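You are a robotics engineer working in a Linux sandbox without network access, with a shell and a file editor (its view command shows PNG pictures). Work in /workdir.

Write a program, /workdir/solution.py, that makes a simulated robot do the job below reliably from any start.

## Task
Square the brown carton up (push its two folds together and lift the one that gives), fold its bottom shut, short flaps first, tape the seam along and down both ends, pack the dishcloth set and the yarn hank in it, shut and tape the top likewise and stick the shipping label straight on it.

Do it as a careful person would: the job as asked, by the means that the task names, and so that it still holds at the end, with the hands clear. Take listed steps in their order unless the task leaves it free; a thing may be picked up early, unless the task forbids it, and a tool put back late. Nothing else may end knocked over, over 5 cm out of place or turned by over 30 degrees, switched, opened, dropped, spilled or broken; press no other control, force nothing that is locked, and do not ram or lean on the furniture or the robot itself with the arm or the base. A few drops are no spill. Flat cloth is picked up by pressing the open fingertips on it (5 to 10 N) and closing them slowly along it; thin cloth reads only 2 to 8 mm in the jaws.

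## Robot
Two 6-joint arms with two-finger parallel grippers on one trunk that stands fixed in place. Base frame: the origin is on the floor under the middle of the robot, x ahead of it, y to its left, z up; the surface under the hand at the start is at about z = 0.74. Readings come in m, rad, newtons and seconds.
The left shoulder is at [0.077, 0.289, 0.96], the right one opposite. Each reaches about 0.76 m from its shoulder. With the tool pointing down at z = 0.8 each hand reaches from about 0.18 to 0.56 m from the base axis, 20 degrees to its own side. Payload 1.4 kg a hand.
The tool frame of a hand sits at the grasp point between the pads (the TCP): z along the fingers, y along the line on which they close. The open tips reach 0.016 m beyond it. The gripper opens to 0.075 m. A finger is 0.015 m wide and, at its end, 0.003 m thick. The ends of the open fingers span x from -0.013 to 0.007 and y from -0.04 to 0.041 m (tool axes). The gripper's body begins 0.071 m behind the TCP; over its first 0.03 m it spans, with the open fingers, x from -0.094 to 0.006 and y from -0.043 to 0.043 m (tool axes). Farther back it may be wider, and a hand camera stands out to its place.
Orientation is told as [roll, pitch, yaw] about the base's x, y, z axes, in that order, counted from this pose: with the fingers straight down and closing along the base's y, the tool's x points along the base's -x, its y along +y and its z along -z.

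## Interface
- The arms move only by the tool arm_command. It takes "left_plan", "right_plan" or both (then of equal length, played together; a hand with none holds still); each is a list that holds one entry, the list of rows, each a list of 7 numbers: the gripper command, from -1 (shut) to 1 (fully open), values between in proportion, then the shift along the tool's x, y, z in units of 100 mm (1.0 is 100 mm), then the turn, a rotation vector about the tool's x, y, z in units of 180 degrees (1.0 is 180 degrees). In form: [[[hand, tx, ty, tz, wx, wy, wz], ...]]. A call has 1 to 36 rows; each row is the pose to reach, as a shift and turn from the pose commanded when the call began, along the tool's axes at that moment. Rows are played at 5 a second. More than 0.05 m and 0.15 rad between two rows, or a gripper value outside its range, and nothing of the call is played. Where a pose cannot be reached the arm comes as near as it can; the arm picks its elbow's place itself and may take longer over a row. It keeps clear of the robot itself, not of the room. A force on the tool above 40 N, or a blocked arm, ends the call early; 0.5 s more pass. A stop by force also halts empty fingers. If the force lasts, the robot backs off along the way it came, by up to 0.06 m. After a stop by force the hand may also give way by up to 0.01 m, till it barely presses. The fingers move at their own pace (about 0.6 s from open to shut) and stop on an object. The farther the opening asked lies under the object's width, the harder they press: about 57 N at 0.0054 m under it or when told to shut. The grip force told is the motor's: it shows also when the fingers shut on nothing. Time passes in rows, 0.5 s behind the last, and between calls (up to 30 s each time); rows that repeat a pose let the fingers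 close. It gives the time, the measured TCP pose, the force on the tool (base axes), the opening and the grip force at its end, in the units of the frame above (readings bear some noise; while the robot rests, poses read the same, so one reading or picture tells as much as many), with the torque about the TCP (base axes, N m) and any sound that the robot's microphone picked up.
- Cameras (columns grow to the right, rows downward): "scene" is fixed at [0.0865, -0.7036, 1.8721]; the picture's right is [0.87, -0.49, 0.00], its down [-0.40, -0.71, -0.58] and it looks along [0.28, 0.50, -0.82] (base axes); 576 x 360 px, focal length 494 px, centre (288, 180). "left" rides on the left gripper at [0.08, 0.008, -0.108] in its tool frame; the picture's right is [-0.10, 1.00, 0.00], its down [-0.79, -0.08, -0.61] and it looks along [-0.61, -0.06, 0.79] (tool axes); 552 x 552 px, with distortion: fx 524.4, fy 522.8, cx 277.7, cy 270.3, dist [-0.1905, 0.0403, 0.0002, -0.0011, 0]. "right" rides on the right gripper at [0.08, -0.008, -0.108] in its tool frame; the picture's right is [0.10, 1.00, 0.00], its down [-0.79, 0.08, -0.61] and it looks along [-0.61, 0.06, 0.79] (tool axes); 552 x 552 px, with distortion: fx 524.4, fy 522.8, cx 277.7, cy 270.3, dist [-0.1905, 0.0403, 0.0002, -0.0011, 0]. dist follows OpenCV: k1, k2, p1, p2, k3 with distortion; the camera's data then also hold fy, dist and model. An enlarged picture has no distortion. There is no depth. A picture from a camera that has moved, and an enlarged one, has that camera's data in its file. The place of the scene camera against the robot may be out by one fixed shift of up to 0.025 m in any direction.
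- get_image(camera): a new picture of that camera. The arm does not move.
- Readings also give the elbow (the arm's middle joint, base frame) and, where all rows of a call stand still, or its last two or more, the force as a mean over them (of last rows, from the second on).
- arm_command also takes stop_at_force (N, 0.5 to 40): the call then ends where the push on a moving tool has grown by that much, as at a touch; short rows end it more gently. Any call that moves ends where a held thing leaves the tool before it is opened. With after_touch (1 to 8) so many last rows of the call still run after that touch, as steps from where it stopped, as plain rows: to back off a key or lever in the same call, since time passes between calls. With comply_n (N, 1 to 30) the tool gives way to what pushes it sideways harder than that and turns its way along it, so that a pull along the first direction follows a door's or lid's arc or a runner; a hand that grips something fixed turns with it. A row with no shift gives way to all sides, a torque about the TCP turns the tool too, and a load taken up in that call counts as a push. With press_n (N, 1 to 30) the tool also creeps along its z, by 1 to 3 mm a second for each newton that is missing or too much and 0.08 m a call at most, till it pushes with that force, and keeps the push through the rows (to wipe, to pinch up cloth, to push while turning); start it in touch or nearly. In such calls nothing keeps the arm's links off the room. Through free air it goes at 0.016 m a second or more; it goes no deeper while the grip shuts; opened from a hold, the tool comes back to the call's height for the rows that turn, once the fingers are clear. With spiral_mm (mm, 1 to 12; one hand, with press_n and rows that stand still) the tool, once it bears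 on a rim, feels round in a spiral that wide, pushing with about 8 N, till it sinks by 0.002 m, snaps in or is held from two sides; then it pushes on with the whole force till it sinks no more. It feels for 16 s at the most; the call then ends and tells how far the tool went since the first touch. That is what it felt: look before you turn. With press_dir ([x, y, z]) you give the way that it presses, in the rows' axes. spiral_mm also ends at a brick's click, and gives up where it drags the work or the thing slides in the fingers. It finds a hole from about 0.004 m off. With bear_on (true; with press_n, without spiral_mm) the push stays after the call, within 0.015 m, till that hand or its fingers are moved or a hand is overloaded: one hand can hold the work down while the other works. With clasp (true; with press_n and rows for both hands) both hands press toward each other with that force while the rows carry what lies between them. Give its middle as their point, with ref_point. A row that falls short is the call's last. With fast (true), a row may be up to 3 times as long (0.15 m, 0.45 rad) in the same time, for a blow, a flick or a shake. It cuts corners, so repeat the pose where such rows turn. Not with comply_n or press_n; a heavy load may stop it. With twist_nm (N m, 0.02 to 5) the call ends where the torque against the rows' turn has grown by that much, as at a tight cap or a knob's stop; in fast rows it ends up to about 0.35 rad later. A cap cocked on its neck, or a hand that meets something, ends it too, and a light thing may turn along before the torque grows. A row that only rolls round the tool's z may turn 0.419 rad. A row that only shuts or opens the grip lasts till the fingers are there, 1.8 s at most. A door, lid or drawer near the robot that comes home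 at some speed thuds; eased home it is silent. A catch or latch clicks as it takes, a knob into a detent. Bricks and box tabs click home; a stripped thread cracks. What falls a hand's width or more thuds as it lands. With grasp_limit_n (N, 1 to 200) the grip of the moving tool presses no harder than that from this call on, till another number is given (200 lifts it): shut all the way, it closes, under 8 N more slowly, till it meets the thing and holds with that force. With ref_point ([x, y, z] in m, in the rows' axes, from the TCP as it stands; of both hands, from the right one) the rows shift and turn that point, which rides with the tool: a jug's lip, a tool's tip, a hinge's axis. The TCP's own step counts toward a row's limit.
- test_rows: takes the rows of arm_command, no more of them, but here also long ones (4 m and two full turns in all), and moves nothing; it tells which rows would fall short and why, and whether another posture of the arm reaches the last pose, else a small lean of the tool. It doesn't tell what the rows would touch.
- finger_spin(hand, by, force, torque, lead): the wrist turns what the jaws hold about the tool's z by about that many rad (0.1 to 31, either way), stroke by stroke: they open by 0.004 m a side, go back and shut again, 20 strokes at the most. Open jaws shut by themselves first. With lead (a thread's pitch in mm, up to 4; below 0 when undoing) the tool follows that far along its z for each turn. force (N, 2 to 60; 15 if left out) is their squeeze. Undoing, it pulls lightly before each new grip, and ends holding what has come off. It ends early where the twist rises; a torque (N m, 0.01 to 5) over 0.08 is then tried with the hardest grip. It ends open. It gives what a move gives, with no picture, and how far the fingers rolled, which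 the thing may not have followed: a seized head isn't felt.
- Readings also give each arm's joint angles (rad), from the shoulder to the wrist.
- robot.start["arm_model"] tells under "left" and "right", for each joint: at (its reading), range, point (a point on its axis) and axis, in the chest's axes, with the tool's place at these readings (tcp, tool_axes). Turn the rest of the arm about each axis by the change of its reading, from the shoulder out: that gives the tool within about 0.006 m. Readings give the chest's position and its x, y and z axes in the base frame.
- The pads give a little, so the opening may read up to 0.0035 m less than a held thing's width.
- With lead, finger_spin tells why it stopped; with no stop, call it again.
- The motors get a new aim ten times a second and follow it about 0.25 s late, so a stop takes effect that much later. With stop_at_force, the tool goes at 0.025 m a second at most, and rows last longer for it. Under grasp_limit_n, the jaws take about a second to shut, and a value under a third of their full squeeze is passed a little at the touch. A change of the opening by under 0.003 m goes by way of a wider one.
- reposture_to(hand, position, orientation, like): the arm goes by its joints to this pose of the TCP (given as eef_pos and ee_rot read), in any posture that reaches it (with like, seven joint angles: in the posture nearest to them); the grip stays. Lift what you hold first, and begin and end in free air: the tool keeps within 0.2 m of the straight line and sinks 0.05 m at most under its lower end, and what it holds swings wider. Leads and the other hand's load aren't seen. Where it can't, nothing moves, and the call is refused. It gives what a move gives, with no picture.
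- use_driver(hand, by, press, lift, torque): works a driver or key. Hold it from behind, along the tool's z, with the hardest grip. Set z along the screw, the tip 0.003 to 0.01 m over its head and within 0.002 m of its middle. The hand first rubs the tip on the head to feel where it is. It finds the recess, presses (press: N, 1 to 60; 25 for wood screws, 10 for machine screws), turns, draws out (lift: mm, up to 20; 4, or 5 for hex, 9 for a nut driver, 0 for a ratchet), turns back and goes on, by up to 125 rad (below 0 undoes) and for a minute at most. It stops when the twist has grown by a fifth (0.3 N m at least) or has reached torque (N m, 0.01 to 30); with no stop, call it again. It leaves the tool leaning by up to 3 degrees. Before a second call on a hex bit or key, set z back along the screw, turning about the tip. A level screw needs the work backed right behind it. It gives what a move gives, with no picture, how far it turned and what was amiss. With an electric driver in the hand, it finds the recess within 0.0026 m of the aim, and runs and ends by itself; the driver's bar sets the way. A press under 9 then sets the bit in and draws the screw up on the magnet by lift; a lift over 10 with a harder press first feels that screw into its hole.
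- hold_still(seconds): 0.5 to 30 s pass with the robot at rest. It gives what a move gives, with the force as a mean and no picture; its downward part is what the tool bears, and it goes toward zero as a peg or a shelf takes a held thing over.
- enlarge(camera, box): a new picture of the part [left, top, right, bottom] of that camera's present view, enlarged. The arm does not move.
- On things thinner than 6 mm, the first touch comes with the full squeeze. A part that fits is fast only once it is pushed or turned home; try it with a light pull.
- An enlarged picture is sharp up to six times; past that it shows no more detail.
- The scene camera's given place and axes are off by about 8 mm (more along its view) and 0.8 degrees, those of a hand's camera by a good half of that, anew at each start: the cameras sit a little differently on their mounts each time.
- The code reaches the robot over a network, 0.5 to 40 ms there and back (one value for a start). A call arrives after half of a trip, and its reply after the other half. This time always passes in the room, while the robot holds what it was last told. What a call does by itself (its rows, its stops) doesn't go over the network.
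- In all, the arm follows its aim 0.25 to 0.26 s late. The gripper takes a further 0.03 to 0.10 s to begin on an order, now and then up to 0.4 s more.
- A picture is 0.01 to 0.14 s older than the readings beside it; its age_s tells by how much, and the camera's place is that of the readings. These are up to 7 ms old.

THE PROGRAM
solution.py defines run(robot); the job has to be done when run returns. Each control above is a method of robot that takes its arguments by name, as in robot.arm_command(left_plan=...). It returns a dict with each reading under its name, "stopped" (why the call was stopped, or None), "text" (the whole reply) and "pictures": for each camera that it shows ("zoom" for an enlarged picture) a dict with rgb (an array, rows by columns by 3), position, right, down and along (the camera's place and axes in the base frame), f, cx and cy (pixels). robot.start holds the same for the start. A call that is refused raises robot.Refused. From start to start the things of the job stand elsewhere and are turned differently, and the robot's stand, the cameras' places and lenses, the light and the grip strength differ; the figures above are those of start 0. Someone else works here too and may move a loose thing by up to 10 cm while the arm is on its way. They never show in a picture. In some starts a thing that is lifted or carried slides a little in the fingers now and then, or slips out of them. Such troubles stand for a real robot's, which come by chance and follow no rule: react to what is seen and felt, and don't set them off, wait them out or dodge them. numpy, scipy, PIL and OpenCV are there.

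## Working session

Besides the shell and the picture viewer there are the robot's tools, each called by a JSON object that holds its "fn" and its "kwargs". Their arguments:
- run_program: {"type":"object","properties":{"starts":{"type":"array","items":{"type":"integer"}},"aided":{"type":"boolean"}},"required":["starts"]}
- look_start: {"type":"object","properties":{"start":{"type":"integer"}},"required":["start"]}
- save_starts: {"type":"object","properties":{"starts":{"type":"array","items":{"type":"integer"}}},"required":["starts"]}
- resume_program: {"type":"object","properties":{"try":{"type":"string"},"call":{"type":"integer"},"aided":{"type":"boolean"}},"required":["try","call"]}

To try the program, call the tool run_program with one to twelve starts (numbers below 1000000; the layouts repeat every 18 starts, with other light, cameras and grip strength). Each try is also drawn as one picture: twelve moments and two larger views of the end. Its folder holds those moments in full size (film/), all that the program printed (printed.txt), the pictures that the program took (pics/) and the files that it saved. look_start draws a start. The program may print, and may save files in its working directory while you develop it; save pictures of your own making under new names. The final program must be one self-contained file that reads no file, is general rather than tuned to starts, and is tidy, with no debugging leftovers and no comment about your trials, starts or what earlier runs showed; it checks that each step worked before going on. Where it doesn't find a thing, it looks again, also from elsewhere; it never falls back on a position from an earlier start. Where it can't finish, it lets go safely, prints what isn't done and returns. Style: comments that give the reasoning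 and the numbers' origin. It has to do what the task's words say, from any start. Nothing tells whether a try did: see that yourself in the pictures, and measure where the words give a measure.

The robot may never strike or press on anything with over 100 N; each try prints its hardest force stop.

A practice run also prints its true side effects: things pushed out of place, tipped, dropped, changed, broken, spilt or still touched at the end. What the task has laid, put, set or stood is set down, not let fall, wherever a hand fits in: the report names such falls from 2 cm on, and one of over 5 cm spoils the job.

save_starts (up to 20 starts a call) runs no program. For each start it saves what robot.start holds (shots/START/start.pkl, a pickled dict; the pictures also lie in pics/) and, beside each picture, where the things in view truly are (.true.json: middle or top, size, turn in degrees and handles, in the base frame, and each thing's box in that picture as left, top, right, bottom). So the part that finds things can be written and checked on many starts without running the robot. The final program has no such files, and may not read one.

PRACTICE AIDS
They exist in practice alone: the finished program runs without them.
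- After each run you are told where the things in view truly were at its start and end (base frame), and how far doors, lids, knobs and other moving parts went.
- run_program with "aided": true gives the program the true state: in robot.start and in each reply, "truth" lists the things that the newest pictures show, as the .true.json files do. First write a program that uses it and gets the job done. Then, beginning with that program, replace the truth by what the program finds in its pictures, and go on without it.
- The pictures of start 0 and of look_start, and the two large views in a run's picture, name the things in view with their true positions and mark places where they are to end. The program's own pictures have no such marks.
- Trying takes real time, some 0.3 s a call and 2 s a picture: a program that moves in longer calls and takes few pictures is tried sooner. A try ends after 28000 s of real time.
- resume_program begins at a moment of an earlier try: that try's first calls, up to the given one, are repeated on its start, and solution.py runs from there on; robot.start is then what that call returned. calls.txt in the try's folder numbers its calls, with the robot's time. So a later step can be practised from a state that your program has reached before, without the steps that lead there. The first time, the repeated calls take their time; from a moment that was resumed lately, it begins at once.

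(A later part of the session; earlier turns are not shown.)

{"fn": "run_program", "kwargs": {"starts": [5], "aided": true}}

```text
start 5: the program ran to its end; ended at 0 s after 8 calls; force stops 0; side effects: none; picture: runs/002_start5/film.png
truly, at the start (base frame, m): brown carton middle [0.413, 0.165, 0.742], turned -90.0 degrees; dishcloth set middle [0.332, 0.506, 0.765], turned -108.0 degrees; brown carton inside top [0.368, 0.165, 0.818], turned -90.0 degrees; yarn hank middle [0.62, 0.214, 0.766], turned 124.0 degrees; shipping label middle [0.538, -0.26, 0.815], turned -90.0 degrees; brown carton back bottom flap middle [0.324, 0.015, 0.751], turned to 0.0 degrees (shut 90.0, open 0.0); brown carton right bottom flap middle [0.328, -0.02, 0.744], turned to -0.0 degrees (shut 90.0, open 0.0); brown carton left bottom flap middle [0.328, 0.2, 0.748], turned to 0.0 degrees (shut 90.0, open 0.0); brown carton left wall middle [0.413, 0.2, 0.748], turned to 2.0 degrees (shut 90.0, open 0.0); brown carton back wall middle [0.413, 0.015, 0.751], turned to 178.0 degrees (shut 90.0, open 0.0); brown carton right wall middle [0.413, -0.02, 0.744], turned to 2.0 degrees (shut 90.0, open 0.0); brown carton front bottom flap middle [0.324, 0.165, 0.742], turned to 0.0 degrees (shut 90.0, open 0.0); brown carton left top flap middle [0.498, 0.2, 0.748], turned to 0.0 degrees (shut 90.0, open 0.0); brown carton front top flap middle [0.502, 0.165, 0.742], turned to 0.0 degrees (shut 90.0, open 0.0); brown carton back top flap middle [0.502, 0.015, 0.751], turned to 0.0 degrees (shut 90.0, open 0.0); brown carton right top flap middle [0.498, -0.02, 0.744], turned to -0.0 degrees (shut 90.0, open 0.0)
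truly, at the end (base frame, m): brown carton middle [0.413, 0.165, 0.742], turned -90.0 degrees; dishcloth set middle [0.332, 0.506, 0.765], turned -108.0 degrees; brown carton inside top [0.368, 0.165, 0.818], turned -90.0 degrees; yarn hank middle [0.62, 0.214, 0.766], turned 124.0 degrees; shipping label middle [0.538, -0.26, 0.815], turned -90.0 degrees; brown carton back bottom flap middle [0.324, 0.015, 0.751], turned to 0.0 degrees (shut 90.0, open 0.0); brown carton right bottom flap middle [0.328, -0.02, 0.744], turned to -0.0 degrees (shut 90.0, open 0.0); brown carton left bottom flap middle [0.328, 0.2, 0.748], turned to 0.0 degrees (shut 90.0, open 0.0); brown carton left wall middle [0.413, 0.2, 0.748], turned to 2.0 degrees (shut 90.0, open 0.0); brown carton back wall middle [0.413, 0.015, 0.751], turned to 178.0 degrees (shut 90.0, open 0.0); brown carton right wall middle [0.413, -0.02, 0.744], turned to 2.0 degrees (shut 90.0, open 0.0); brown carton front bottom flap middle [0.324, 0.165, 0.742], turned to 0.0 degrees (shut 90.0, open 0.0); brown carton left top flap middle [0.498, 0.2, 0.748], turned to 0.0 degrees (shut 90.0, open 0.0); brown carton front top flap middle [0.502, 0.165, 0.742], turned to 0.0 degrees (shut 90.0, open 0.0); brown carton back top flap middle [0.502, 0.015, 0.751], turned to 0.0 degrees (shut 90.0, open 0.0); brown carton right top flap middle [0.498, -0.02, 0.744], turned to -0.0 degrees (shut 90.0, open 0.0)
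truly, parts that move: brown carton back bottom flap turns from 90 (shut) to 0 (open) degrees: 0 at the start, 0 to 0 on the way, 0 at the end; brown carton right bottom flap turns from 90 (shut) to 0 (open) degrees: -0 at the start, -0 to -0 on the way, -0 at the end; brown carton left bottom flap turns from 90 (shut) to 0 (open) degrees: 0 at the start, 0 to 0 on the way, 0 at the end; brown carton left wall turns from 90 (shut) to 0 (open) degrees: 2 at the start, 2 to 2 on the way, 2 at the end; brown carton back wall turns from 90 (shut) to 0 (open) degrees: 178 at the start, 178 to 178 on the way, 178 at the end; brown carton right wall turns from 90 (shut) to 0 (open) degrees: 2 at the start, 2 to 2 on the way, 2 at the end; brown carton front bottom flap turns from 90 (shut) to 0 (open) degrees: 0 at the start, 0 to 0 on the way, 0 at the end; brown carton left top flap turns from 90 (shut) to 0 (open) degrees: 0 at the start, 0 to 0 on the way, 0 at the end
': 'brown carton right bottom flap', 'centre': [0.328, -0.02, 0.744], 'handles': [[0.298, 0.004, 0.744]], 'moves': 'turns', 'axis': [0.0, 1.0, -0.03], 'pivot': [0.366, -0.02, 0.744], 'now': -0.0, 'shut_open': [90.0, 0.0]}, {'name': 'brown carton left bottom flap', 'centre': [0.328, 0.2, 0.748], 'handles': [[0.298, 0.176, 0.749]], 'moves': 'turns', 'axis': [0.0, -1.0, 0.03], 'pivot': [0.366, 0.2, 0.748], 'now': 0.0, 'shut_open': [90.0, 0.0]}, {'name': 'brown carton left wall', 'centre': [0.413, 0.2, 0.748], 'moves': 'turns', 'axis': [-1.0, 0.0, 0.0], 'pivot': [0.413, 0.125, 0.749], 'now': 2.0, 'shut_open': [90.0, 0.0]}, {'name': 'brown carton back wall', 'centre': [0.413, 0.015, 0.751], 'moves': 'turns', 'axis': [-1.0, 0.0, 0.0], 'pivot': [0.413, -0.095, 0.749], 'now': 178.0, 'shut_open': [90.0, 0.0]}, {'name':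 'brown carton right wall', 'centre': [0.413, -0.02, 0.744], 'moves': 'turns', 'axis': [-1.0, 0.0, 0.0], 'pivot': [0.413, 0.055, 0.743], 'now': 2.0, 'shut_open': [90.0, 0.0]}, {'name': 'brown carton front bottom flap', 'centre': [0.324, 0.165, 0.742], 'handles': [[0.294, 0.201, 0.742]], 'moves': 'turns', 'axis': [0.0, 1.0, 0.0], 'pivot': [0.362, 0.165, 0.742], 'now': 0.0, 'shut_open': [90.0, 0.0]}, {'name': 'brown carton left top flap', 'centre': [0.498, 0.2, 0.748], 'handles': [[0.528, 0.2, 0.748]], 'moves': 'turns', 'axis': [0.0, 1.0, -0.03], 'pivot': [0.46, 0.2, 0.748], 'now': 0.0, 'shut_open': [90.0, 0.0]}, {'name': 'brown carton front top flap', 'centre': [0.502, 0.165, 0.742], 'handles': [[0.532, 0.165, 0.742]], 'moves': 'turns', 'axis': [0.0, -1.0, 0.0], 'pivot': [0.464, 0.165, 0.742], 'now': 0.0, 'shut_open': [90.0, 0.0]}, {'name': 'brown carton back top flap', 'centre': [0.502, 0.015, 0.751], 'handles': [[0.532, 0.015, 0.751]], 'moves': 'turns', 'axis': [0.0, 1.0, 0.0], 'pivot': [0.464, 0.015, 0.751], 'now': 0.0, 'shut_open': [90.0, 0.0]}, {'name': 'brown carton right top flap', 'centre': [0.498, -0.02, 0.744], 'handles': [[0.528, -0.02, 0.744]], 'moves': 'turns', 'axis': [0.0, -1.0, 0.03], 'pivot': [0.46, -0.02, 0.744], 'now': -0.0, 'shut_open': [90.0, 0.0]}]
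1.71 times; it has an f, cx and cy of its own
4.50 times; it has an f, cx and cy of its own
4.00 times; it has an f, cx and cy of its own
4.50 times; it has an f, cx and cy of its own
4.50 times; it has an f, cx and cy of its own
3.27 times; it has an f, cx and cy of its own
2.06 times; it has an f, cx and cy of its own
2.18 times; it has an f, cx and cy of its own
['Refused', 'start']
```

```bash
cd /workdir; ls -R runs/002_start5; cat runs/002_start5/calls.txt; python3 -c "
import cv2,glob
for f in sorted(glob.glob('runs/002_start5/pics/*.png')): print(f,cv2.imread(f).shape)
print(cv2.imread('runs/002_start5/film.png').shape)"
cat > mont.py <<'E'
import sys,cv2,numpy as np
def mont(files,out,cols=3,w=None):
    ims=[cv2.imread(f) if isinstance(f,str) else f for f in files]
    if w: ims=[cv2.resize(i,(w,int(i.shape[0]*w/i.shape[1])),interpolation=cv2.INTER_AREA) for i in ims]
    H=max(i.shape[0] for i in ims);W=max(i.shape[1] for i in ims)
    rows=(len(ims)+cols-1)//cols
    M=np.zeros((rows*H,min(cols,len(ims))*W,3),np.uint8)
    for k,i in enumerate(ims):
        r,c=divmod(k,cols);M[r*H:r*H+i.shape[0],c*W:c*W+i.shape[1]]=i
        if isinstance(files[k],str):
            t=files[k].split('/')[-1][:-4]
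            cv2.putText(M,t,(c*W+3,r*H+13),0,0.45,(0,0,0),3);cv2.putText(M,t,(c*W+3,r*H+13),0,0.45,(0,255,255),1)
    cv2.imwrite(out,M)
if __name__=='__main__':
    mont(sys.argv[4:],sys.argv[1],int(sys.argv[2]),int(sys.argv[3]))
E
python3 mont.py v/a.png 4 0 runs/002_start5/pics/*zoom*.png
```

```text
runs/002_start5:
calls.txt
film
film.png
pics
printed.txt
solution.py

runs/002_start5/film:
00_0s.png
01_0s.png
02_0s.png
03_0s.png
04_0s.png
05_0s.png
06_0s.png
07_0s.png
08_0s.png
09_0s.png
10_0s.png
11_0s.png

runs/002_start5/pics:
000_left.json
000_left.png
000_right.json
000_right.png
000_scene.json
000_scene.png
001_zoom.json
001_zoom.png
002_zoom.json
002_zoom.png
003_zoom.json
003_zoom.png
004_zoom.json
004_zoom.png
005_zoom.json
005_zoom.png
006_zoom.json
006_zoom.png
007_zoom.json
007_zoom.png
008_zoom.json
008_zoom.png
1 0.1 s enlarge
2 0.1 s enlarge
3 0.1 s enlarge
4 0.1 s enlarge
5 0.1 s enlarge
6 0.1 s enlarge
7 0.1 s enlarge
8 0.2 s enlarge
runs/002_start5/pics/000_left.png (552, 552, 3)
runs/002_start5/pics/000_right.png (552, 552, 3)
runs/002_start5/pics/000_scene.png (360, 576, 3)
runs/002_start5/pics/001_zoom.png (360, 576, 3)
runs/002_start5/pics/002_zoom.png (360, 576, 3)
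runs/002_start5/pics/003_zoom.png (360, 576, 3)
runs/002_start5/pics/004_zoom.png (360, 576, 3)
runs/002_start5/pics/005_zoom.png (360, 576, 3)
runs/002_start5/pics/006_zoom.png (360, 576, 3)
runs/002_start5/pics/007_zoom.png (360, 576, 3)
runs/002_start5/pics/008_zoom.png (360, 576, 3)
(1000, 1280, 3)
```

View /workdir/v/a.png

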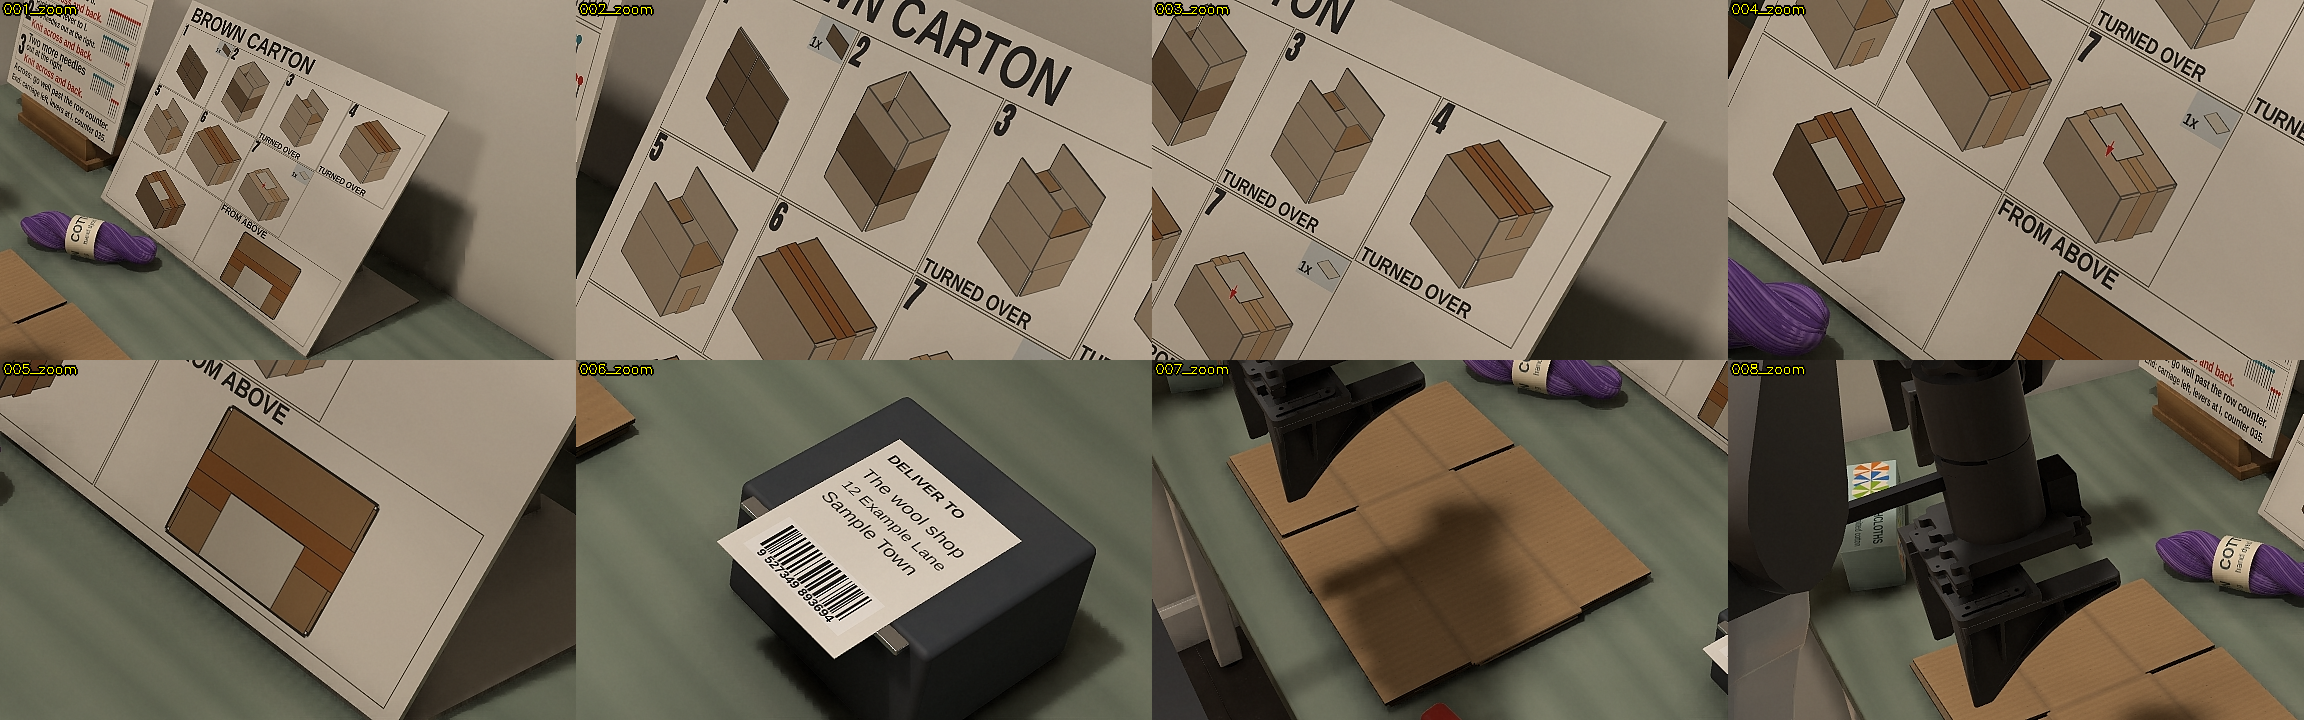

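View /workdir/runs/002_start5/film.png

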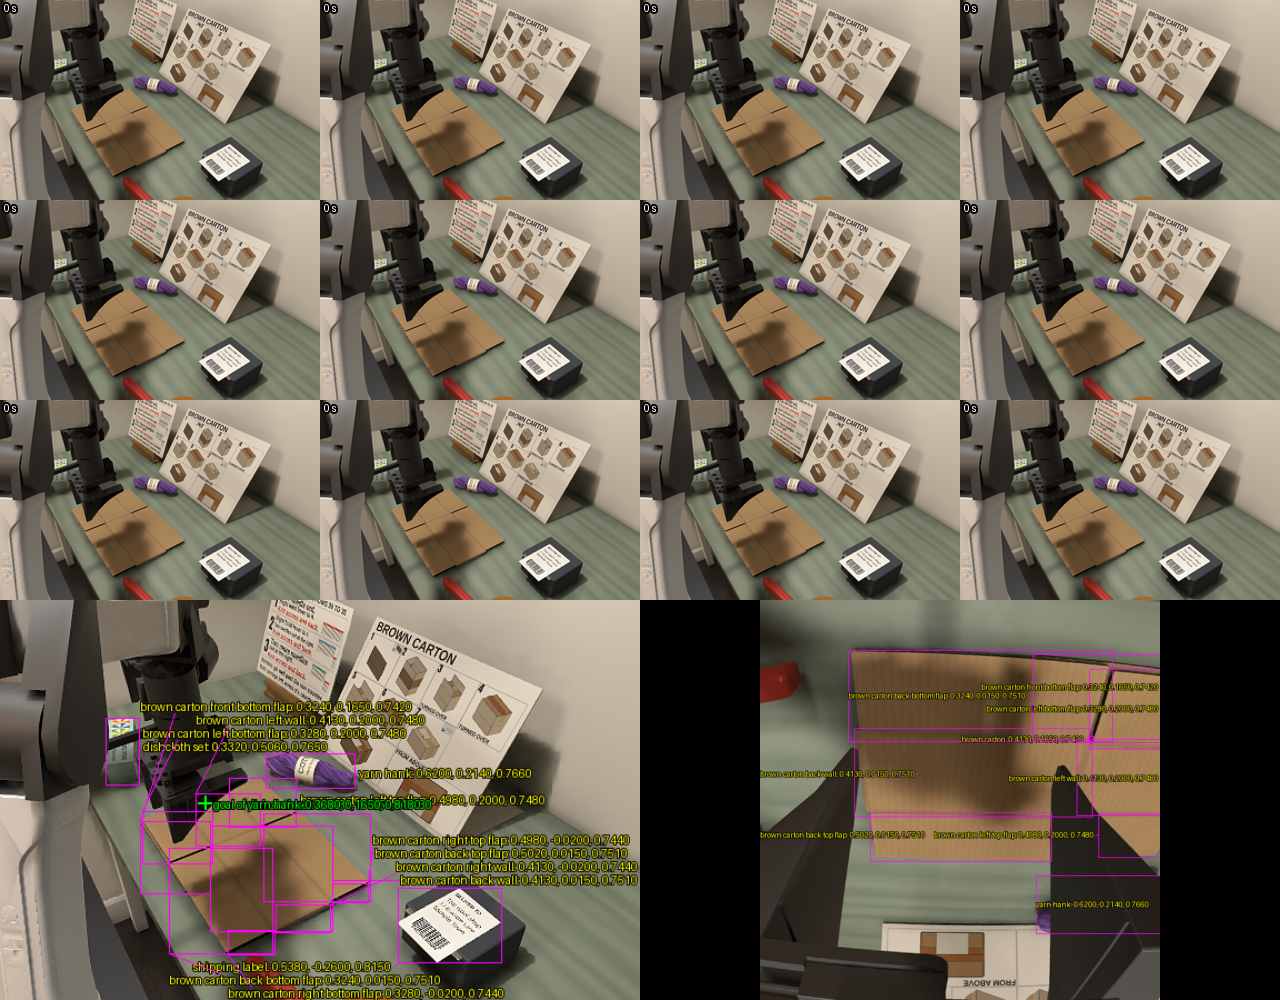

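```bash
cd /workdir; cat > solution.py <<'E'
import numpy as np
from scipy.spatial.transform import Rotation as Rot
def run(robot):
    def show(r):
        print({k:v for k,v in r.items() if k not in('pictures','truth','text','arm_model')}, list(r.get('pictures',{})))
        print(r['text'])
    r=robot.arm_command(right_plan=[[[1,0,0,-0.3,0,0,0]]]); show(r)
    r=robot.test_rows(right_plan=[[[1,0,0,-0.3,0,0,0],[1,-7,0,-0.3,0,0,0]]]); show(r)
    r=robot.reposture_to(hand='right',position=[0.30,-0.28,0.95],orientation=[0,0.3,0]); show(r)
    r=robot.get_image(camera='right'); show(r)
    robot.enlarge(camera='right',box=[0,0,276,276])
    r=robot.reposture_to(hand='right',position=[0.36,-0.38,0.86],orientation=[0,0.3,0])
    r=robot.get_image(camera='right')
    robot.enlarge(camera='right',box=[138,0,414,276])
    r=robot.reposture_to(hand='right',position=[0.30,-0.38,0.85],orientation=[0,-0.4,0])
    r=robot.get_image(camera='right')
    robot.enlarge(camera='right',box=[138,0,414,276])
    r=robot.reposture_to(hand='right',position=[0.40,-0.50,0.86],orientation=[0,-0.2,1.57])
    r=robot.get_image(camera='right')
    robot.enlarge(camera='right',box=[138,0,414,276])
    r=robot.reposture_to(hand='right',position=[0.3,-0.0,1.0],orientation=[0,0,0])
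    robot.enlarge(camera='scene',box=[290,65,386,125])
    print(r.get('truth'))
E
```

```text
(no output)
```

{"fn": "run_program", "kwargs": {"starts": [4], "aided": true}}

```text
start 4: the program crashed; ended at 4 s after 12 calls; force stops 0; side effects: none; picture: runs/003_start4/film.png
truly, at the start (base frame, m): brown carton middle [0.463, 0.165, 0.742], turned -90.0 degrees; dishcloth set middle [0.412, 0.483, 0.765], turned -130.0 degrees; brown carton inside top [0.418, 0.165, 0.818], turned -90.0 degrees; yarn hank middle [0.565, 0.487, 0.766], turned -111.0 degrees; shipping label middle [0.588, -0.26, 0.815], turned -90.0 degrees; brown carton back bottom flap middle [0.374, 0.015, 0.751], turned to 0.0 degrees (shut 90.0, open 0.0); brown carton left bottom flap middle [0.378, 0.2, 0.748], turned to 0.0 degrees (shut 90.0, open 0.0); brown carton front bottom flap middle [0.374, 0.165, 0.742], turned to 0.0 degrees (shut 90.0, open 0.0); brown carton left wall middle [0.463, 0.2, 0.748], turned to 2.0 degrees (shut 90.0, open 0.0); brown carton back wall middle [0.463, 0.015, 0.751], turned to 178.0 degrees (shut 90.0, open 0.0); brown carton left top flap middle [0.548, 0.2, 0.748], turned to 0.0 degrees (shut 90.0, open 0.0); brown carton front top flap middle [0.552, 0.165, 0.742], turned to 0.0 degrees (shut 90.0, open 0.0); brown carton back top flap middle [0.552, 0.015, 0.751], turned to 0.0 degrees (shut 90.0, open 0.0); red tape gun middle [0.397, -0.284, 0.769], turned -80.0 degrees
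truly, at the end (base frame, m): brown carton middle [0.463, 0.165, 0.742], turned -90.0 degrees; dishcloth set middle [0.412, 0.483, 0.765], turned -130.0 degrees; brown carton inside top [0.418, 0.165, 0.818], turned -90.0 degrees; yarn hank middle [0.565, 0.487, 0.766], turned -111.0 degrees; shipping label middle [0.588, -0.26, 0.815], turned -90.0 degrees; red tape gun middle [0.397, -0.284, 0.769], turned -80.0 degrees; brown carton left bottom flap middle [0.378, 0.2, 0.748], turned to 0.0 degrees (shut 90.0, open 0.0); brown carton front bottom flap middle [0.374, 0.165, 0.742], turned to 0.0 degrees (shut 90.0, open 0.0); brown carton left wall middle [0.463, 0.2, 0.748], turned to 2.0 degrees (shut 90.0, open 0.0); brown carton left top flap middle [0.548, 0.2, 0.748], turned to 0.0 degrees (shut 90.0, open 0.0); brown carton front top flap middle [0.552, 0.165, 0.742], turned to 0.0 degrees (shut 90.0, open 0.0); label feeder middle [0.614, -0.26, 0.777], turned -90.0 degrees; brown carton back bottom flap middle [0.374, 0.015, 0.751], turned to 0.0 degrees (shut 90.0, open 0.0); brown carton back wall middle [0.463, 0.015, 0.751], turned to 178.0 degrees (shut 90.0, open 0.0); brown carton back top flap middle [0.552, 0.015, 0.751], turned to 0.0 degrees (shut 90.0, open 0.0)
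truly, parts that move: brown carton back bottom flap turns from 90 (shut) to 0 (open) degrees: 0 at the start, 0 to 0 on the way, 0 at the end; brown carton left bottom flap turns from 90 (shut) to 0 (open) degrees: 0 at the start, 0 to 0 on the way, 0 at the end; brown carton front bottom flap turns from 90 (shut) to 0 (open) degrees: 0 at the start, 0 to 0 on the way, 0 at the end; brown carton left wall turns from 90 (shut) to 0 (open) degrees: 2 at the start, 2 to 2 on the way, 2 at the end; brown carton back wall turns from 90 (shut) to 0 (open) degrees: 178 at the start, 178 to 178 on the way, 178 at the end; brown carton left top flap turns from 90 (shut) to 0 (open) degrees: 0 at the start, 0 to 0 on the way, 0 at the end; brown carton front top flap turns from 90 (shut) to 0 (open) degrees: 0 at the start, 0 to 0 on the way, 0 at the end; brown carton back top flap turns from 90 (shut) to 0 (open) degrees: 0 at the start, 0 to 0 on the way, 0 at the end
None, 'right hand would fall short': 'row 1, 2 (row 1: joint 4 at its end (1 is at the shoulder); short by 0.01 m and 0.0 rad; no clear posture reaches the last pose from here)'} []
right hand would fall short: row 1, 2 (row 1: joint 4 at its end (1 is at the shoulder); short by 0.01 m and 0.0 rad; no clear posture reaches the last pose from here)
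{'stopped': None, 't': 2.0, 'left_eef_pos': [0.3369, 0.3158, 0.956], 'left_ee_rot': [0.007, -0.008, -0.009], 'left_force': [0.1, -0.5, 0.0], 'left_moment': [0.01, -0.01, -0.01], 'left_gripper_width': 0.0749, 'left_grip_force': 0.1, 'left_joint angles': [-0.044, 0.182, 0.0, 1.721, 1.229, 1.578, -0.052], 'left_elbow': [0.1282, 0.3031, 1.2199], 'right_eef_pos': [0.3048, -0.28, 0.9474], 'right_ee_rot': [-0.011, 0.291, -0.005], 'right_force': [3.0, 0.4, 0.4], 'right_moment': [-0.04, 0.0, -0.03], 'right_gripper_width': 0.0749, 'right_grip_force': 0.1, 'right_joint angles': [0.063, 0.34, 0.0, 1.646, 1.447, 1.56, 0.065], 'right_elbow': [0.168, -0.2929, 1.209], 'chest position': [0.0, -0.0001, 0.9599], 'chest axes': [[1.0, -0.0001, 0.0], [0.0001, 1.0, 0.0], [0.0, 0.0, 1.0]]} []
t: 2.0
left_eef_pos: [0.3369, 0.3158, 0.956]
left_ee_rot: [0.007, -0.008, -0.009]
left_force: [0.1, -0.5, 0.0]
left_moment: [0.01, -0.01, -0.01]
left_gripper_width: 0.0749
left_grip_force: 0.1
left_joint angles: [-0.044, 0.182, 0.0, 1.721, 1.229, 1.578, -0.052]
left_elbow: [0.1282, 0.3031, 1.2199]
right_eef_pos: [0.3048, -0.28, 0.9474]
right_ee_rot: [-0.011, 0.291, -0.005]
right_force: [3.0, 0.4, 0.4]
right_moment: [-0.04, 0.0, -0.03]
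right_gripper_width: 0.0749
right_grip_force: 0.1
right_joint angles: [0.063, 0.34, 0.0, 1.646, 1.447, 1.56, 0.065]
right_elbow: [0.168, -0.2929, 1.209]
chest position: [0.0, -0.0001, 0.9599]
chest axes: [[1.0, -0.0001, 0.0], [0.0001, 1.0, 0.0], [0.0, 0.0, 1.0]]
{'stopped': None, 'taken': ''} ['right']
taken
Traceback (most recent call last):
  File "solution.py", line 18, in run
    r=robot.reposture_to(hand='right',position=[0.40,-0.50,0.86],orientation=[0,-0.2,1.57])
Refused: it found no way there; nothing moved
```

```bash
cd /workdir; R=runs/003_start4; head -c 1500 $R/printed.txt; ls $R/pics; cat $R/calls.txt; python3 mont.py v/a.png 3 0 $(ls $R/pics/*.png | tail -6)
```

```text
{'stopped': None, 't': 0.8, 'left_eef_pos': [0.3369, 0.3159, 0.956], 'left_ee_rot': [0.007, -0.008, -0.009], 'left_force': [-1.0, 0.1, 0.7], 'left_moment': [-0.03, 0.03, 0.0], 'left_gripper_width': 0.0749, 'left_grip_force': 0.1, 'left_joint angles': [-0.044, 0.182, 0.0, 1.721, 1.229, 1.578, -0.052], 'left_elbow': [0.1282, 0.3031, 1.2199], 'right_eef_pos': [0.2714, -0.0066, 0.9855], 'right_ee_rot': [0.011, -0.002, 0.007], 'right_force': [-2.5, -2.6, -2.0], 'right_moment': [0.05, -0.03, 0.06], 'right_gripper_width': 0.0749, 'right_grip_force': 0.1, 'right_joint angles': [0.852, 0.459, 0.0, 1.237, 1.438, 1.566, 0.845], 'right_elbow': [0.1499, -0.1969, 1.197], "right joints allow a turn about the tool's z of": [1.222, -2.967], 'chest position': [0.0, 0.0, 0.9599], 'chest axes': [[1.0, 0.0, 0.0], [0.0, 1.0, 0.0], [0.0, 0.0, 1.0]]} []
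t: 0.8
left_eef_pos: [0.3369, 0.3159, 0.956]
left_ee_rot: [0.007, -0.008, -0.009]
left_force: [-1.0, 0.1, 0.7]
left_moment: [-0.03, 0.03, 0.0]
left_gripper_width: 0.0749
left_grip_force: 0.1
left_joint angles: [-0.044, 0.182, 0.0, 1.721, 1.229, 1.578, -0.052]
left_elbow: [0.1282, 0.3031, 1.2199]
right_eef_pos: [0.2714, -0.0066, 0.9855]
right_ee_rot: [0.011, -0.002, 0.007]
right_force: [-2.5, -2.6, -2.0]
right_moment: [0.05, -0.03, 0.06]
right_gripper_width: 0.0749
right_grip_force: 0.1
right_joint angles: [0.852, 0.459, 0.0, 1.237, 1.438, 1.566, 0.845]
right_elbow: [0.1499, -0.1969, 1.197]
right joints allow a turn about the tool's z of: [1.222, -2.9000_left.json
000_left.png
000_right.json
000_right.png
000_scene.json
000_scene.png
004_right.json
004_right.png
005_zoom.json
005_zoom.png
007_right.json
007_right.png
008_zoom.json
008_zoom.png
010_right.json
010_right.png
011_zoom.json
011_zoom.png
1 0.8 s arm_command
2 0.8 s test_rows
3 2.0 s reposture_to
4 2.0 s get_image
5 2.0 s enlarge
6 3.0 s reposture_to
7 3.0 s get_image
8 3.0 s enlarge
9 4.4 s reposture_to
10 4.4 s get_image
11 4.4 s enlarge
```

View /workdir/v/a.png

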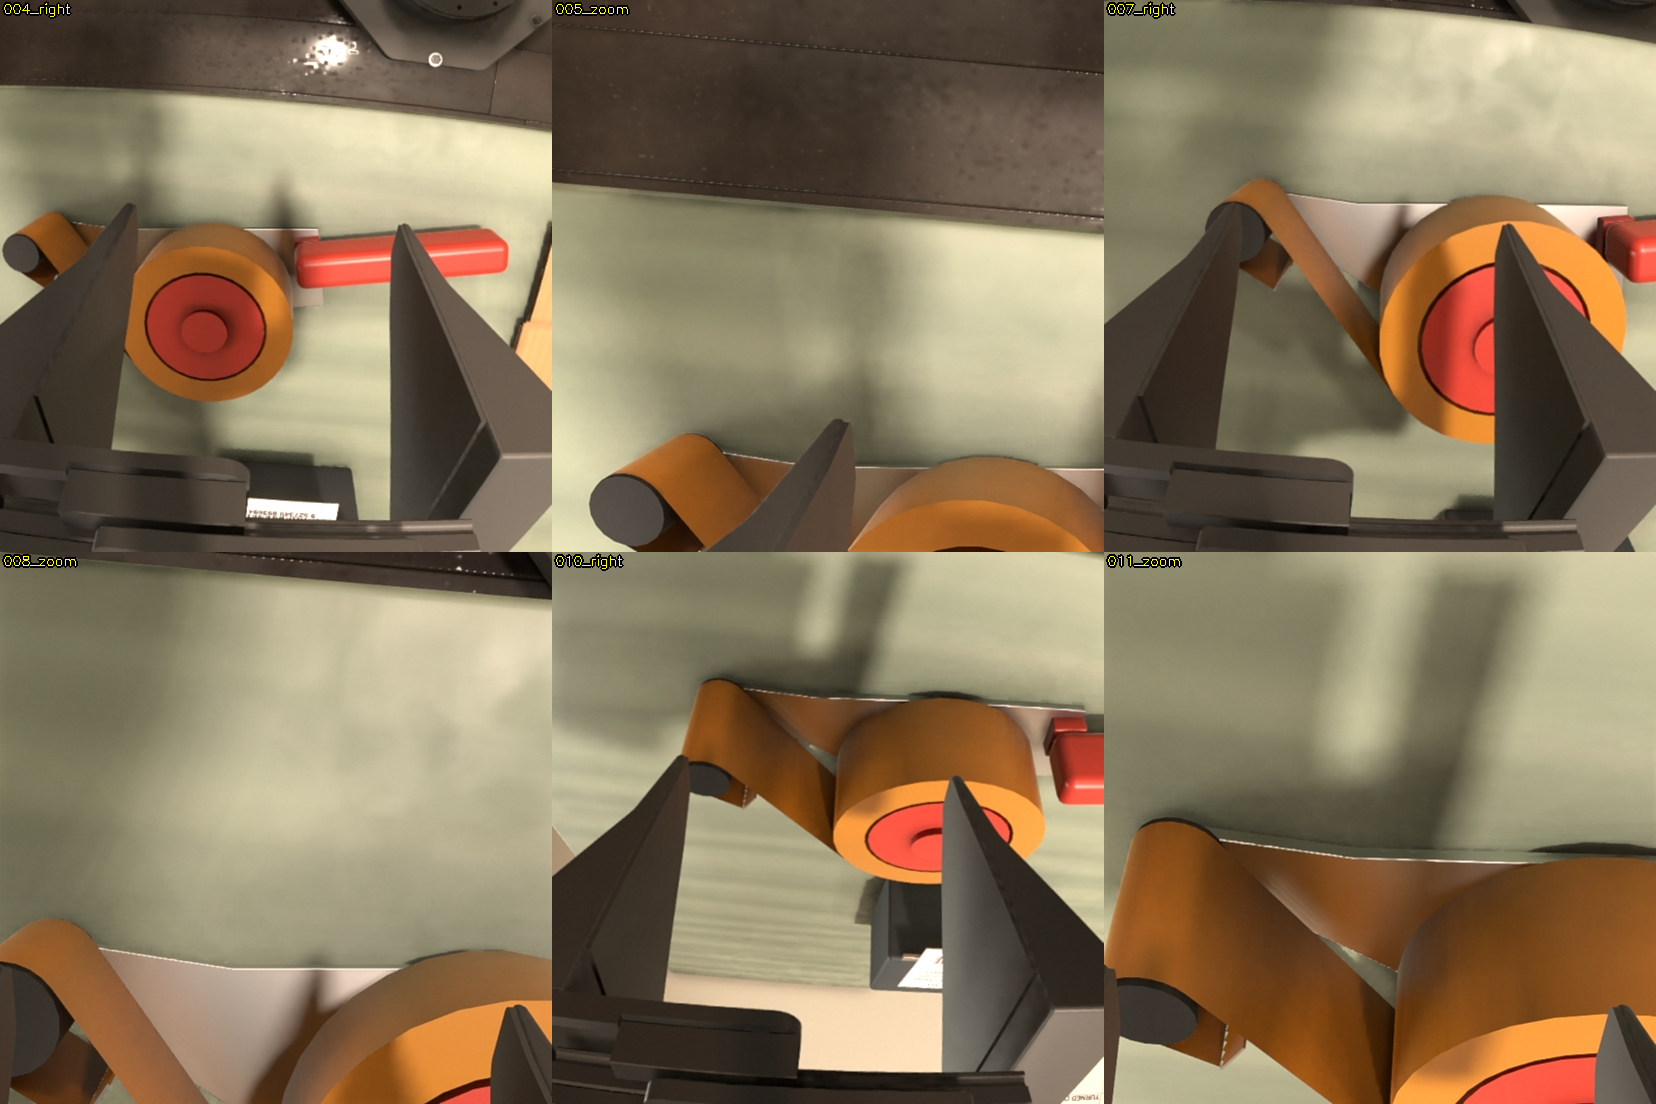

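```bash
cd /workdir; mkdir -p src; cat > /tmp/k.py <<'E'
import pickle,numpy as np
from scipy.spatial.transform import Rotation as Rot
np.set_printoptions(precision=4,suppress=True)
for s in (0,4):
  d=pickle.load(open(f'shots/{s}/start.pkl','rb'))
  for h in ('left','right'):
    m=d['arm_model'][h]
    P=np.array(m['point']+[m['tcp']]);A=np.array(m['axis']+m['tool_axes']);at=m['at']
    q0=[0,0,0,np.pi/2,0,np.pi/2,0]
    for j in (6,5,4,3,1,0):
        R=Rot.from_rotvec(A[j]*(q0[j]-at[j])).as_matrix()
        P[j+1:]=(P[j+1:]-P[j])@R.T+P[j];A[j+1:]=A[j+1:]@R.T
    print(h);print(np.hstack([P[:7],A[:7]]));print(P[7]);print(A[7:])
E
python3 /tmp/k.py | head -40
```

```text
left
[[ 0.06    0.3    -0.0409  0.      0.     -1.    ]
 [ 0.0801  0.3    -0.     -0.      1.      0.    ]
 [ 0.0801  0.3    -0.      0.      0.      0.    ]
 [ 0.08    0.3     0.2639 -0.      1.      0.    ]
 [ 0.325   0.3     0.324  -0.      1.     -0.    ]
 [ 0.399   0.3     0.3635 -0.0001 -0.      1.0001]
 [ 0.4343  0.3     0.324  -1.      0.     -0.0001]]
[0.5653 0.3    0.28  ]
[[ 0.0001  0.0001 -1.    ]
 [ 0.      1.      0.0001]
 [ 1.     -0.      0.0001]]
right
[[ 0.06   -0.3    -0.0409  0.      0.      1.    ]
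 [ 0.08   -0.3     0.     -0.0001  1.      0.    ]
 [ 0.08   -0.3     0.      0.      0.      0.    ]
 [ 0.08   -0.3     0.264  -0.0001  1.      0.    ]
 [ 0.325  -0.2999  0.3239 -0.0001  1.      0.    ]
 [ 0.3989 -0.3     0.3635  0.0001  0.     -1.0001]
 [ 0.4343 -0.3     0.324   1.     -0.0001  0.0001]]
[ 0.5653 -0.3     0.28  ]
[[ 0.      0.0001 -1.    ]
 [ 0.0001  1.      0.0001]
 [ 1.     -0.0001  0.0001]]
left
[[ 0.06    0.3    -0.0409  0.      0.     -1.    ]
 [ 0.08    0.3    -0.     -0.      1.      0.    ]
 [ 0.08    0.3    -0.      0.      0.      0.    ]
 [ 0.08    0.3     0.264  -0.      1.      0.    ]
 [ 0.325   0.3     0.3241 -0.      1.      0.    ]
 [ 0.3991  0.3     0.3635 -0.0001 -0.      1.    ]
 [ 0.4343  0.3     0.324  -1.      0.0001 -0.    ]]
[0.5653 0.3001 0.28  ]
[[ 0.0001 -0.0001 -1.    ]
 [ 0.      1.      0.    ]
 [ 1.     -0.0001  0.    ]]
right
[[ 0.06   -0.3    -0.0409  0.      0.      1.    ]
 [ 0.0801 -0.3     0.      0.0001  1.      0.    ]
 [ 0.0801 -0.3     0.      0.      0.      0.    ]
```

```bash
cd /workdir; cat > src/x0.py <<'E'
# exploration library (development only)
import numpy as np, cv2, pickle
from scipy.spatial.transform import Rotation as Rot
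np.set_printoptions(precision=4,suppress=True,linewidth=200)
DOWN=np.diag([-1.,1,-1]); TZ=0.74
rad=np.radians; deg=np.degrees
def Rx(a): c,s=np.cos(a),np.sin(a); return np.array([[1,0,0],[0,c,-s],[0,s,c]])
def Ry(a): c,s=np.cos(a),np.sin(a); return np.array([[c,0,s],[0,1,0],[-s,0,c]])
def Rz(a): c,s=np.cos(a),np.sin(a); return np.array([[c,-s,0],[s,c,0],[0,0,1]])
def V(*a): return np.array(a,float)
def unit(v): v=np.asarray(v,float); return v/np.linalg.norm(v)
def pose(p=(0,0,0),R=np.eye(3)):
    T=np.eye(4);T[:3,:3]=R;T[:3,3]=p;return T
def inv(T): return pose(-T[:3,:3].T@T[:3,3],T[:3,:3].T)
def ap(T,p): return np.asarray(p,float)@T[:3,:3].T+T[:3,3]
def rv(R): return Rot.from_matrix(R).as_rotvec()
def rm(v): return Rot.from_rotvec(v).as_matrix()
def frame(z,x=None,y=None):
    z=unit(z)
    if x is not None: x=unit(x-z*np.dot(x,z)); y=np.cross(z,x)
    else: y=unit(y-z*np.dot(y,z)); x=np.cross(y,z)
    return np.column_stack([x,y,z])
def sh(T,d): T=T.copy();T[:3,3]+=d;return T
def blend(A,B,s): return pose(A[:3,3]*(1-s)+B[:3,3]*s,A[:3,:3]@rm(s*rv(A[:3,:3].T@B[:3,:3])))
SIDE={'left':1,'right':-1}
R0=np.array([[0,0,1.],[0,1,0],[-1,0,0]])
LO=V(-2.583,-1.536,0.035,-1.536,0.035,-2.059);HI=V(3.019,2.059,3.054,1.536,3.107,2.059)
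def fk(h,q,pts=False):
    s=SIDE[h];R=Rz(-s*q[0]);p1=V(.06,.3*s,.96)+R@V(.02,0,0)
    R=R@Ry(q[1]);p2=p1+R@V(0,0,.264)
    R=R@Ry(q[2]-np.pi/2);p3=p2+R@V(.245,0,.06)
    R=R@Ry(q[3]);p4=p3+R@V(.074,0,0)
    R=R@Rz(s*(q[4]-np.pi/2))@Rx(-s*q[5])@R0
    T=pose(p4+R@V(.044,0,.1663),R)
    return (T,[p1,p2,p3,p4]) if pts else T
def ik(h,T):
    s=SIDE[h];W=ap(T,(-.044,0,-.1663))-V(.06,.3*s,.96)
    psi=np.arctan2(W[1],W[0]);M=Rz(-psi)@T[:3,:3]@R0.T
    a5=np.arcsin(np.clip(M[1,0],-1,1));th=np.arctan2(-M[2,0],M[0,0]);a6=np.arctan2(-M[1,2],M[1,1])
    if th<-2: th+=2*np.pi
    r=np.hypot(W[0],W[1])-.02-.074*np.cos(th);z=W[2]+.074*np.sin(th)
    l1,l2=.264,np.hypot(.245,.06);d=np.hypot(r,z)
    c=(d*d-l1*l1-l2*l2)/(2*l1*l2);e=np.arccos(np.clip(c,-1,1))
    q2=np.arctan2(r,z)-np.arctan2(l2*np.sin(e),l1+l2*np.cos(e));q3=e+np.arctan2(.06,.245)
    q=V(-s*psi,q2,q3,th-q2-q3+np.pi/2,np.pi/2+s*a5,-s*a6)
    return q,min((q-LO).min(),(HI-q).min(),(l1+l2-d)*10)
class Bot:
    def __init__(s,robot,state=None):
        s.r=robot;s.last=robot.start;s.n=0;s.truth={};s.log=[]
        s.note(robot.start)
        if state: s.cmd,s.g,s.n=state['cmd'],state['g'],state['n'];s.truth=dict(state['truth'],**s.truth);s.mem=state['mem']
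        else: s.cmd={h:s.at(h) for h in SIDE};s.g={h:1. for h in SIDE};s.mem={}
    def note(s,r):
        if 'left_eef_pos' in r: s.last=r
        for t in r.get('truth') or []: s.truth[t['name'].replace('brown carton ','')]=t
        s.log.append((s.n,{k:v for k,v in r.items() if k!='pictures'},{h:T.copy() for h,T in getattr(s,'cmd',{}).items()}))
    def call(s,name,**k):
        s.n+=1
        r=getattr(s.r,name)(**k);s.note(r);return r
    def save(s,name):
        s.call('hold_still',seconds=0.5)
        pickle.dump(dict(cmd=s.cmd,g=s.g,n=s.n,truth=s.truth,mem=s.mem),open(f'ck_{name}.pkl','wb'));print('CK',name,s.n)
    def end(s): pickle.dump(s.log,open('log.pkl','wb'))
    def at(s,h): return pose(s.last[h+'_eef_pos'],Rot.from_euler('xyz',s.last[h+'_ee_rot']).as_matrix()@DOWN)
    def F(s,h): return V(*s.last[h+'_force'])
    def rep(s,h,tag=''):
        T=s.at(h);C=s.cmd[h]
        print(s.n,tag,h[0],'p',T[:3,3],'err mm',((T-C)[:3,3]*1e3).round(1),'deg',deg(rv(T[:3,:3]@C[:3,:3].T)).round(1),'F',s.F(h),'w',s.last[h+'_gripper_width'],s.last['stopped'] or '',*[l for l in s.last['text'].split('\n') if 'sound' in l or 'heard' in l or 'short' in l])
    def jump(s,h,T):
        q,m=ik(h,T)
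        if m<0: print('unreachable',h,q,m);return False
        try: s.call('reposture_to',hand=h,position=T[:3,3].tolist(),orientation=Rot.from_matrix(T[:3,:3]@DOWN).as_euler('xyz').tolist())
        except s.r.Refused as e: print('refused',e);return False
        s.cmd[h]=T.copy();return True
    def go(s,left=None,right=None,gl=None,gr=None,v=0.03,w=0.12,hold=0,**k):
        P={h:([p] if isinstance(p,np.ndarray) and p.ndim==2 else list(p)) for h,p in(('left',left),('right',right)) if p is not None}
        n=max([len(p) for p in P.values()]+[1])
        for h,g in(('left',gl),('right',gr)):
            if g is not None: s.g[h]=g;P.setdefault(h,[s.cmd[h]]*n)
        rows={h:[] for h in P};cur={h:s.cmd[h] for h in P}
        for i in range(n):
            m=max(max(np.linalg.norm((P[h][i]-cur[h])[:3,3])/v,np.linalg.norm(rv(cur[h][:3,:3].T@P[h][i][:3,:3]))/w) for h in P)
            m=max(1,int(np.ceil(m-1e-6)))
            for h in P: rows[h]+=[blend(cur[h],P[h][i],(j+1)/m) for j in range(m)];cur[h]=P[h][i]
        for h in P:
            rows[h]+=[cur[h]]*hold
            ms=[ik(h,T)[1] for T in rows[h]]
            if min(ms)<0: print('WARN unreachable',h,ik(h,rows[h][int(np.argmin(ms))]))
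        N=len(rows[h])
        for a in range(0,N,36):
            pl={}
            for h in P:
                I=inv(s.cmd[h]);pl[h+'_plan']=[[[float(s.g[h]),*((I@T)[:3,3]*10).tolist(),*(rv((I@T)[:3,:3])/np.pi).tolist()] for T in rows[h][a:a+36]]]
            r=s.call('arm_command',**pl,**k)
            for h in P: s.cmd[h]=rows[h][a:a+36][-1]
            if r['stopped']:
                print('STOP',r['stopped'])
                for h in P: s.cmd[h]=s.at(h)
                break
        return r
    def pic(s,c): return s.call('get_image',camera=c)['pictures'][c]
    def zoom(s,p,size,cam='scene'):
        c=s.mem['scene'];d=np.asarray(p)-c['position'];z=d@c['along'];u=c['cx']+c['f']*(d@c['right'])/z;v=c['cy']+c['f']*(d@c['down'])/z
        hh=min(180,c['f']*size/2/z);hw=hh*1.6;u=np.clip(u,hw,576-hw);v=np.clip(v,hh,360-hh)
        return s.call('enlarge',camera='scene',box=[int(u-hw),int(v-hh),int(u+hw),int(v+hh)])['pictures']['zoom']
    def angles(s):
        t=s.truth;c=t.get('brown carton',{})
        print('  carton',c.get('centre'),c.get('yaw'),c.get('tilt'),{''.join(w[:2] for w in k.split()):v['now'] for k,v in sorted(t.items()) if 'now' in v})
def begin(robot):
    b=Bot(robot,STATE)
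    if not STATE: b.mem['scene']={k:v for k,v in robot.start['pictures']['scene'].items() if k!='rgb'}
    return b
def tool(p,yaw=0,pitch=0,spin=0,roll=0):
    """fingers down, leaned outward by pitch along heading yaw, spun about own axis (degrees)"""
    return pose(p,Rz(rad(yaw))@Ry(-rad(pitch))@Rx(rad(roll))@Rz(rad(spin))@DOWN)
STATE=None
E
cat > xb.py <<'E'
import sys,base64
src=open('src/x0.py').read()
if len(sys.argv)>2: src+="STATE=pickle.loads(__import__('base64').b64decode(%r))\n"%base64.b64encode(open(sys.argv[2],'rb').read())
src+=open(sys.argv[1]).read()
src+="\ndef run(robot):\n    b=begin(robot)\n    try: main(b)\n    finally: b.end()\n"
open('solution.py','w').write(src)
E
mkdir -p exp; cat > exp/e1.py <<'E'
def main(b):
    b.go(gr=-1,gl=-1)
    for T in (tool((0.30,-0.42,0.86),0,-20),tool((0.26,-0.29,1.0),0,-5),tool((0.46,-0.42,0.81),0,-50),tool((0.40,-0.5,0.83),0,-20,0,35)):
        if b.jump('right',T):
            b.pic('right'); b.call('enlarge',camera='right',box=[138,0,414,276])
    b.jump('right',tool((0.3,-0.3,1.0),0,20))
    b.go(gr=1,gl=1)
    # gripper shape as seen by the other hand
    b.jump('left',tool((0.35,0.25,0.95),-60,70))
    for sp in (0,-90,90):
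        b.jump('right',tool((0.45,-0.15,0.90),0,0,sp)); b.pic('left')
    b.go(gr=-1);b.pic('left')
E
python3 xb.py exp/e1.py; python3 -c "
exec(open('src/x0.py').read())
d=pickle.load(open('shots/0/start.pkl','rb'))
for h in SIDE:
    q=np.delete(d[h+'_joint angles'],2);T=fk(h,q);print(T[:3,3],d[h+'_eef_pos'],ik(h,T),q)
"
```

```text
[0.3147 0.108  0.9914] [0.3147, 0.1084, 0.991] (array([0.567, 0.314, 1.415, 1.403, 1.56 , 0.56 ]), np.float64(0.133)) [0.567 0.314 1.415 1.403 1.56  0.56 ]
[ 0.3498 -0.183   0.9563] [0.3497, -0.1829, 0.9562] (array([0.333, 0.312, 1.557, 1.269, 1.562, 0.332]), np.float64(0.26700000000000057)) [0.333 0.312 1.557 1.269 1.562 0.332]
```

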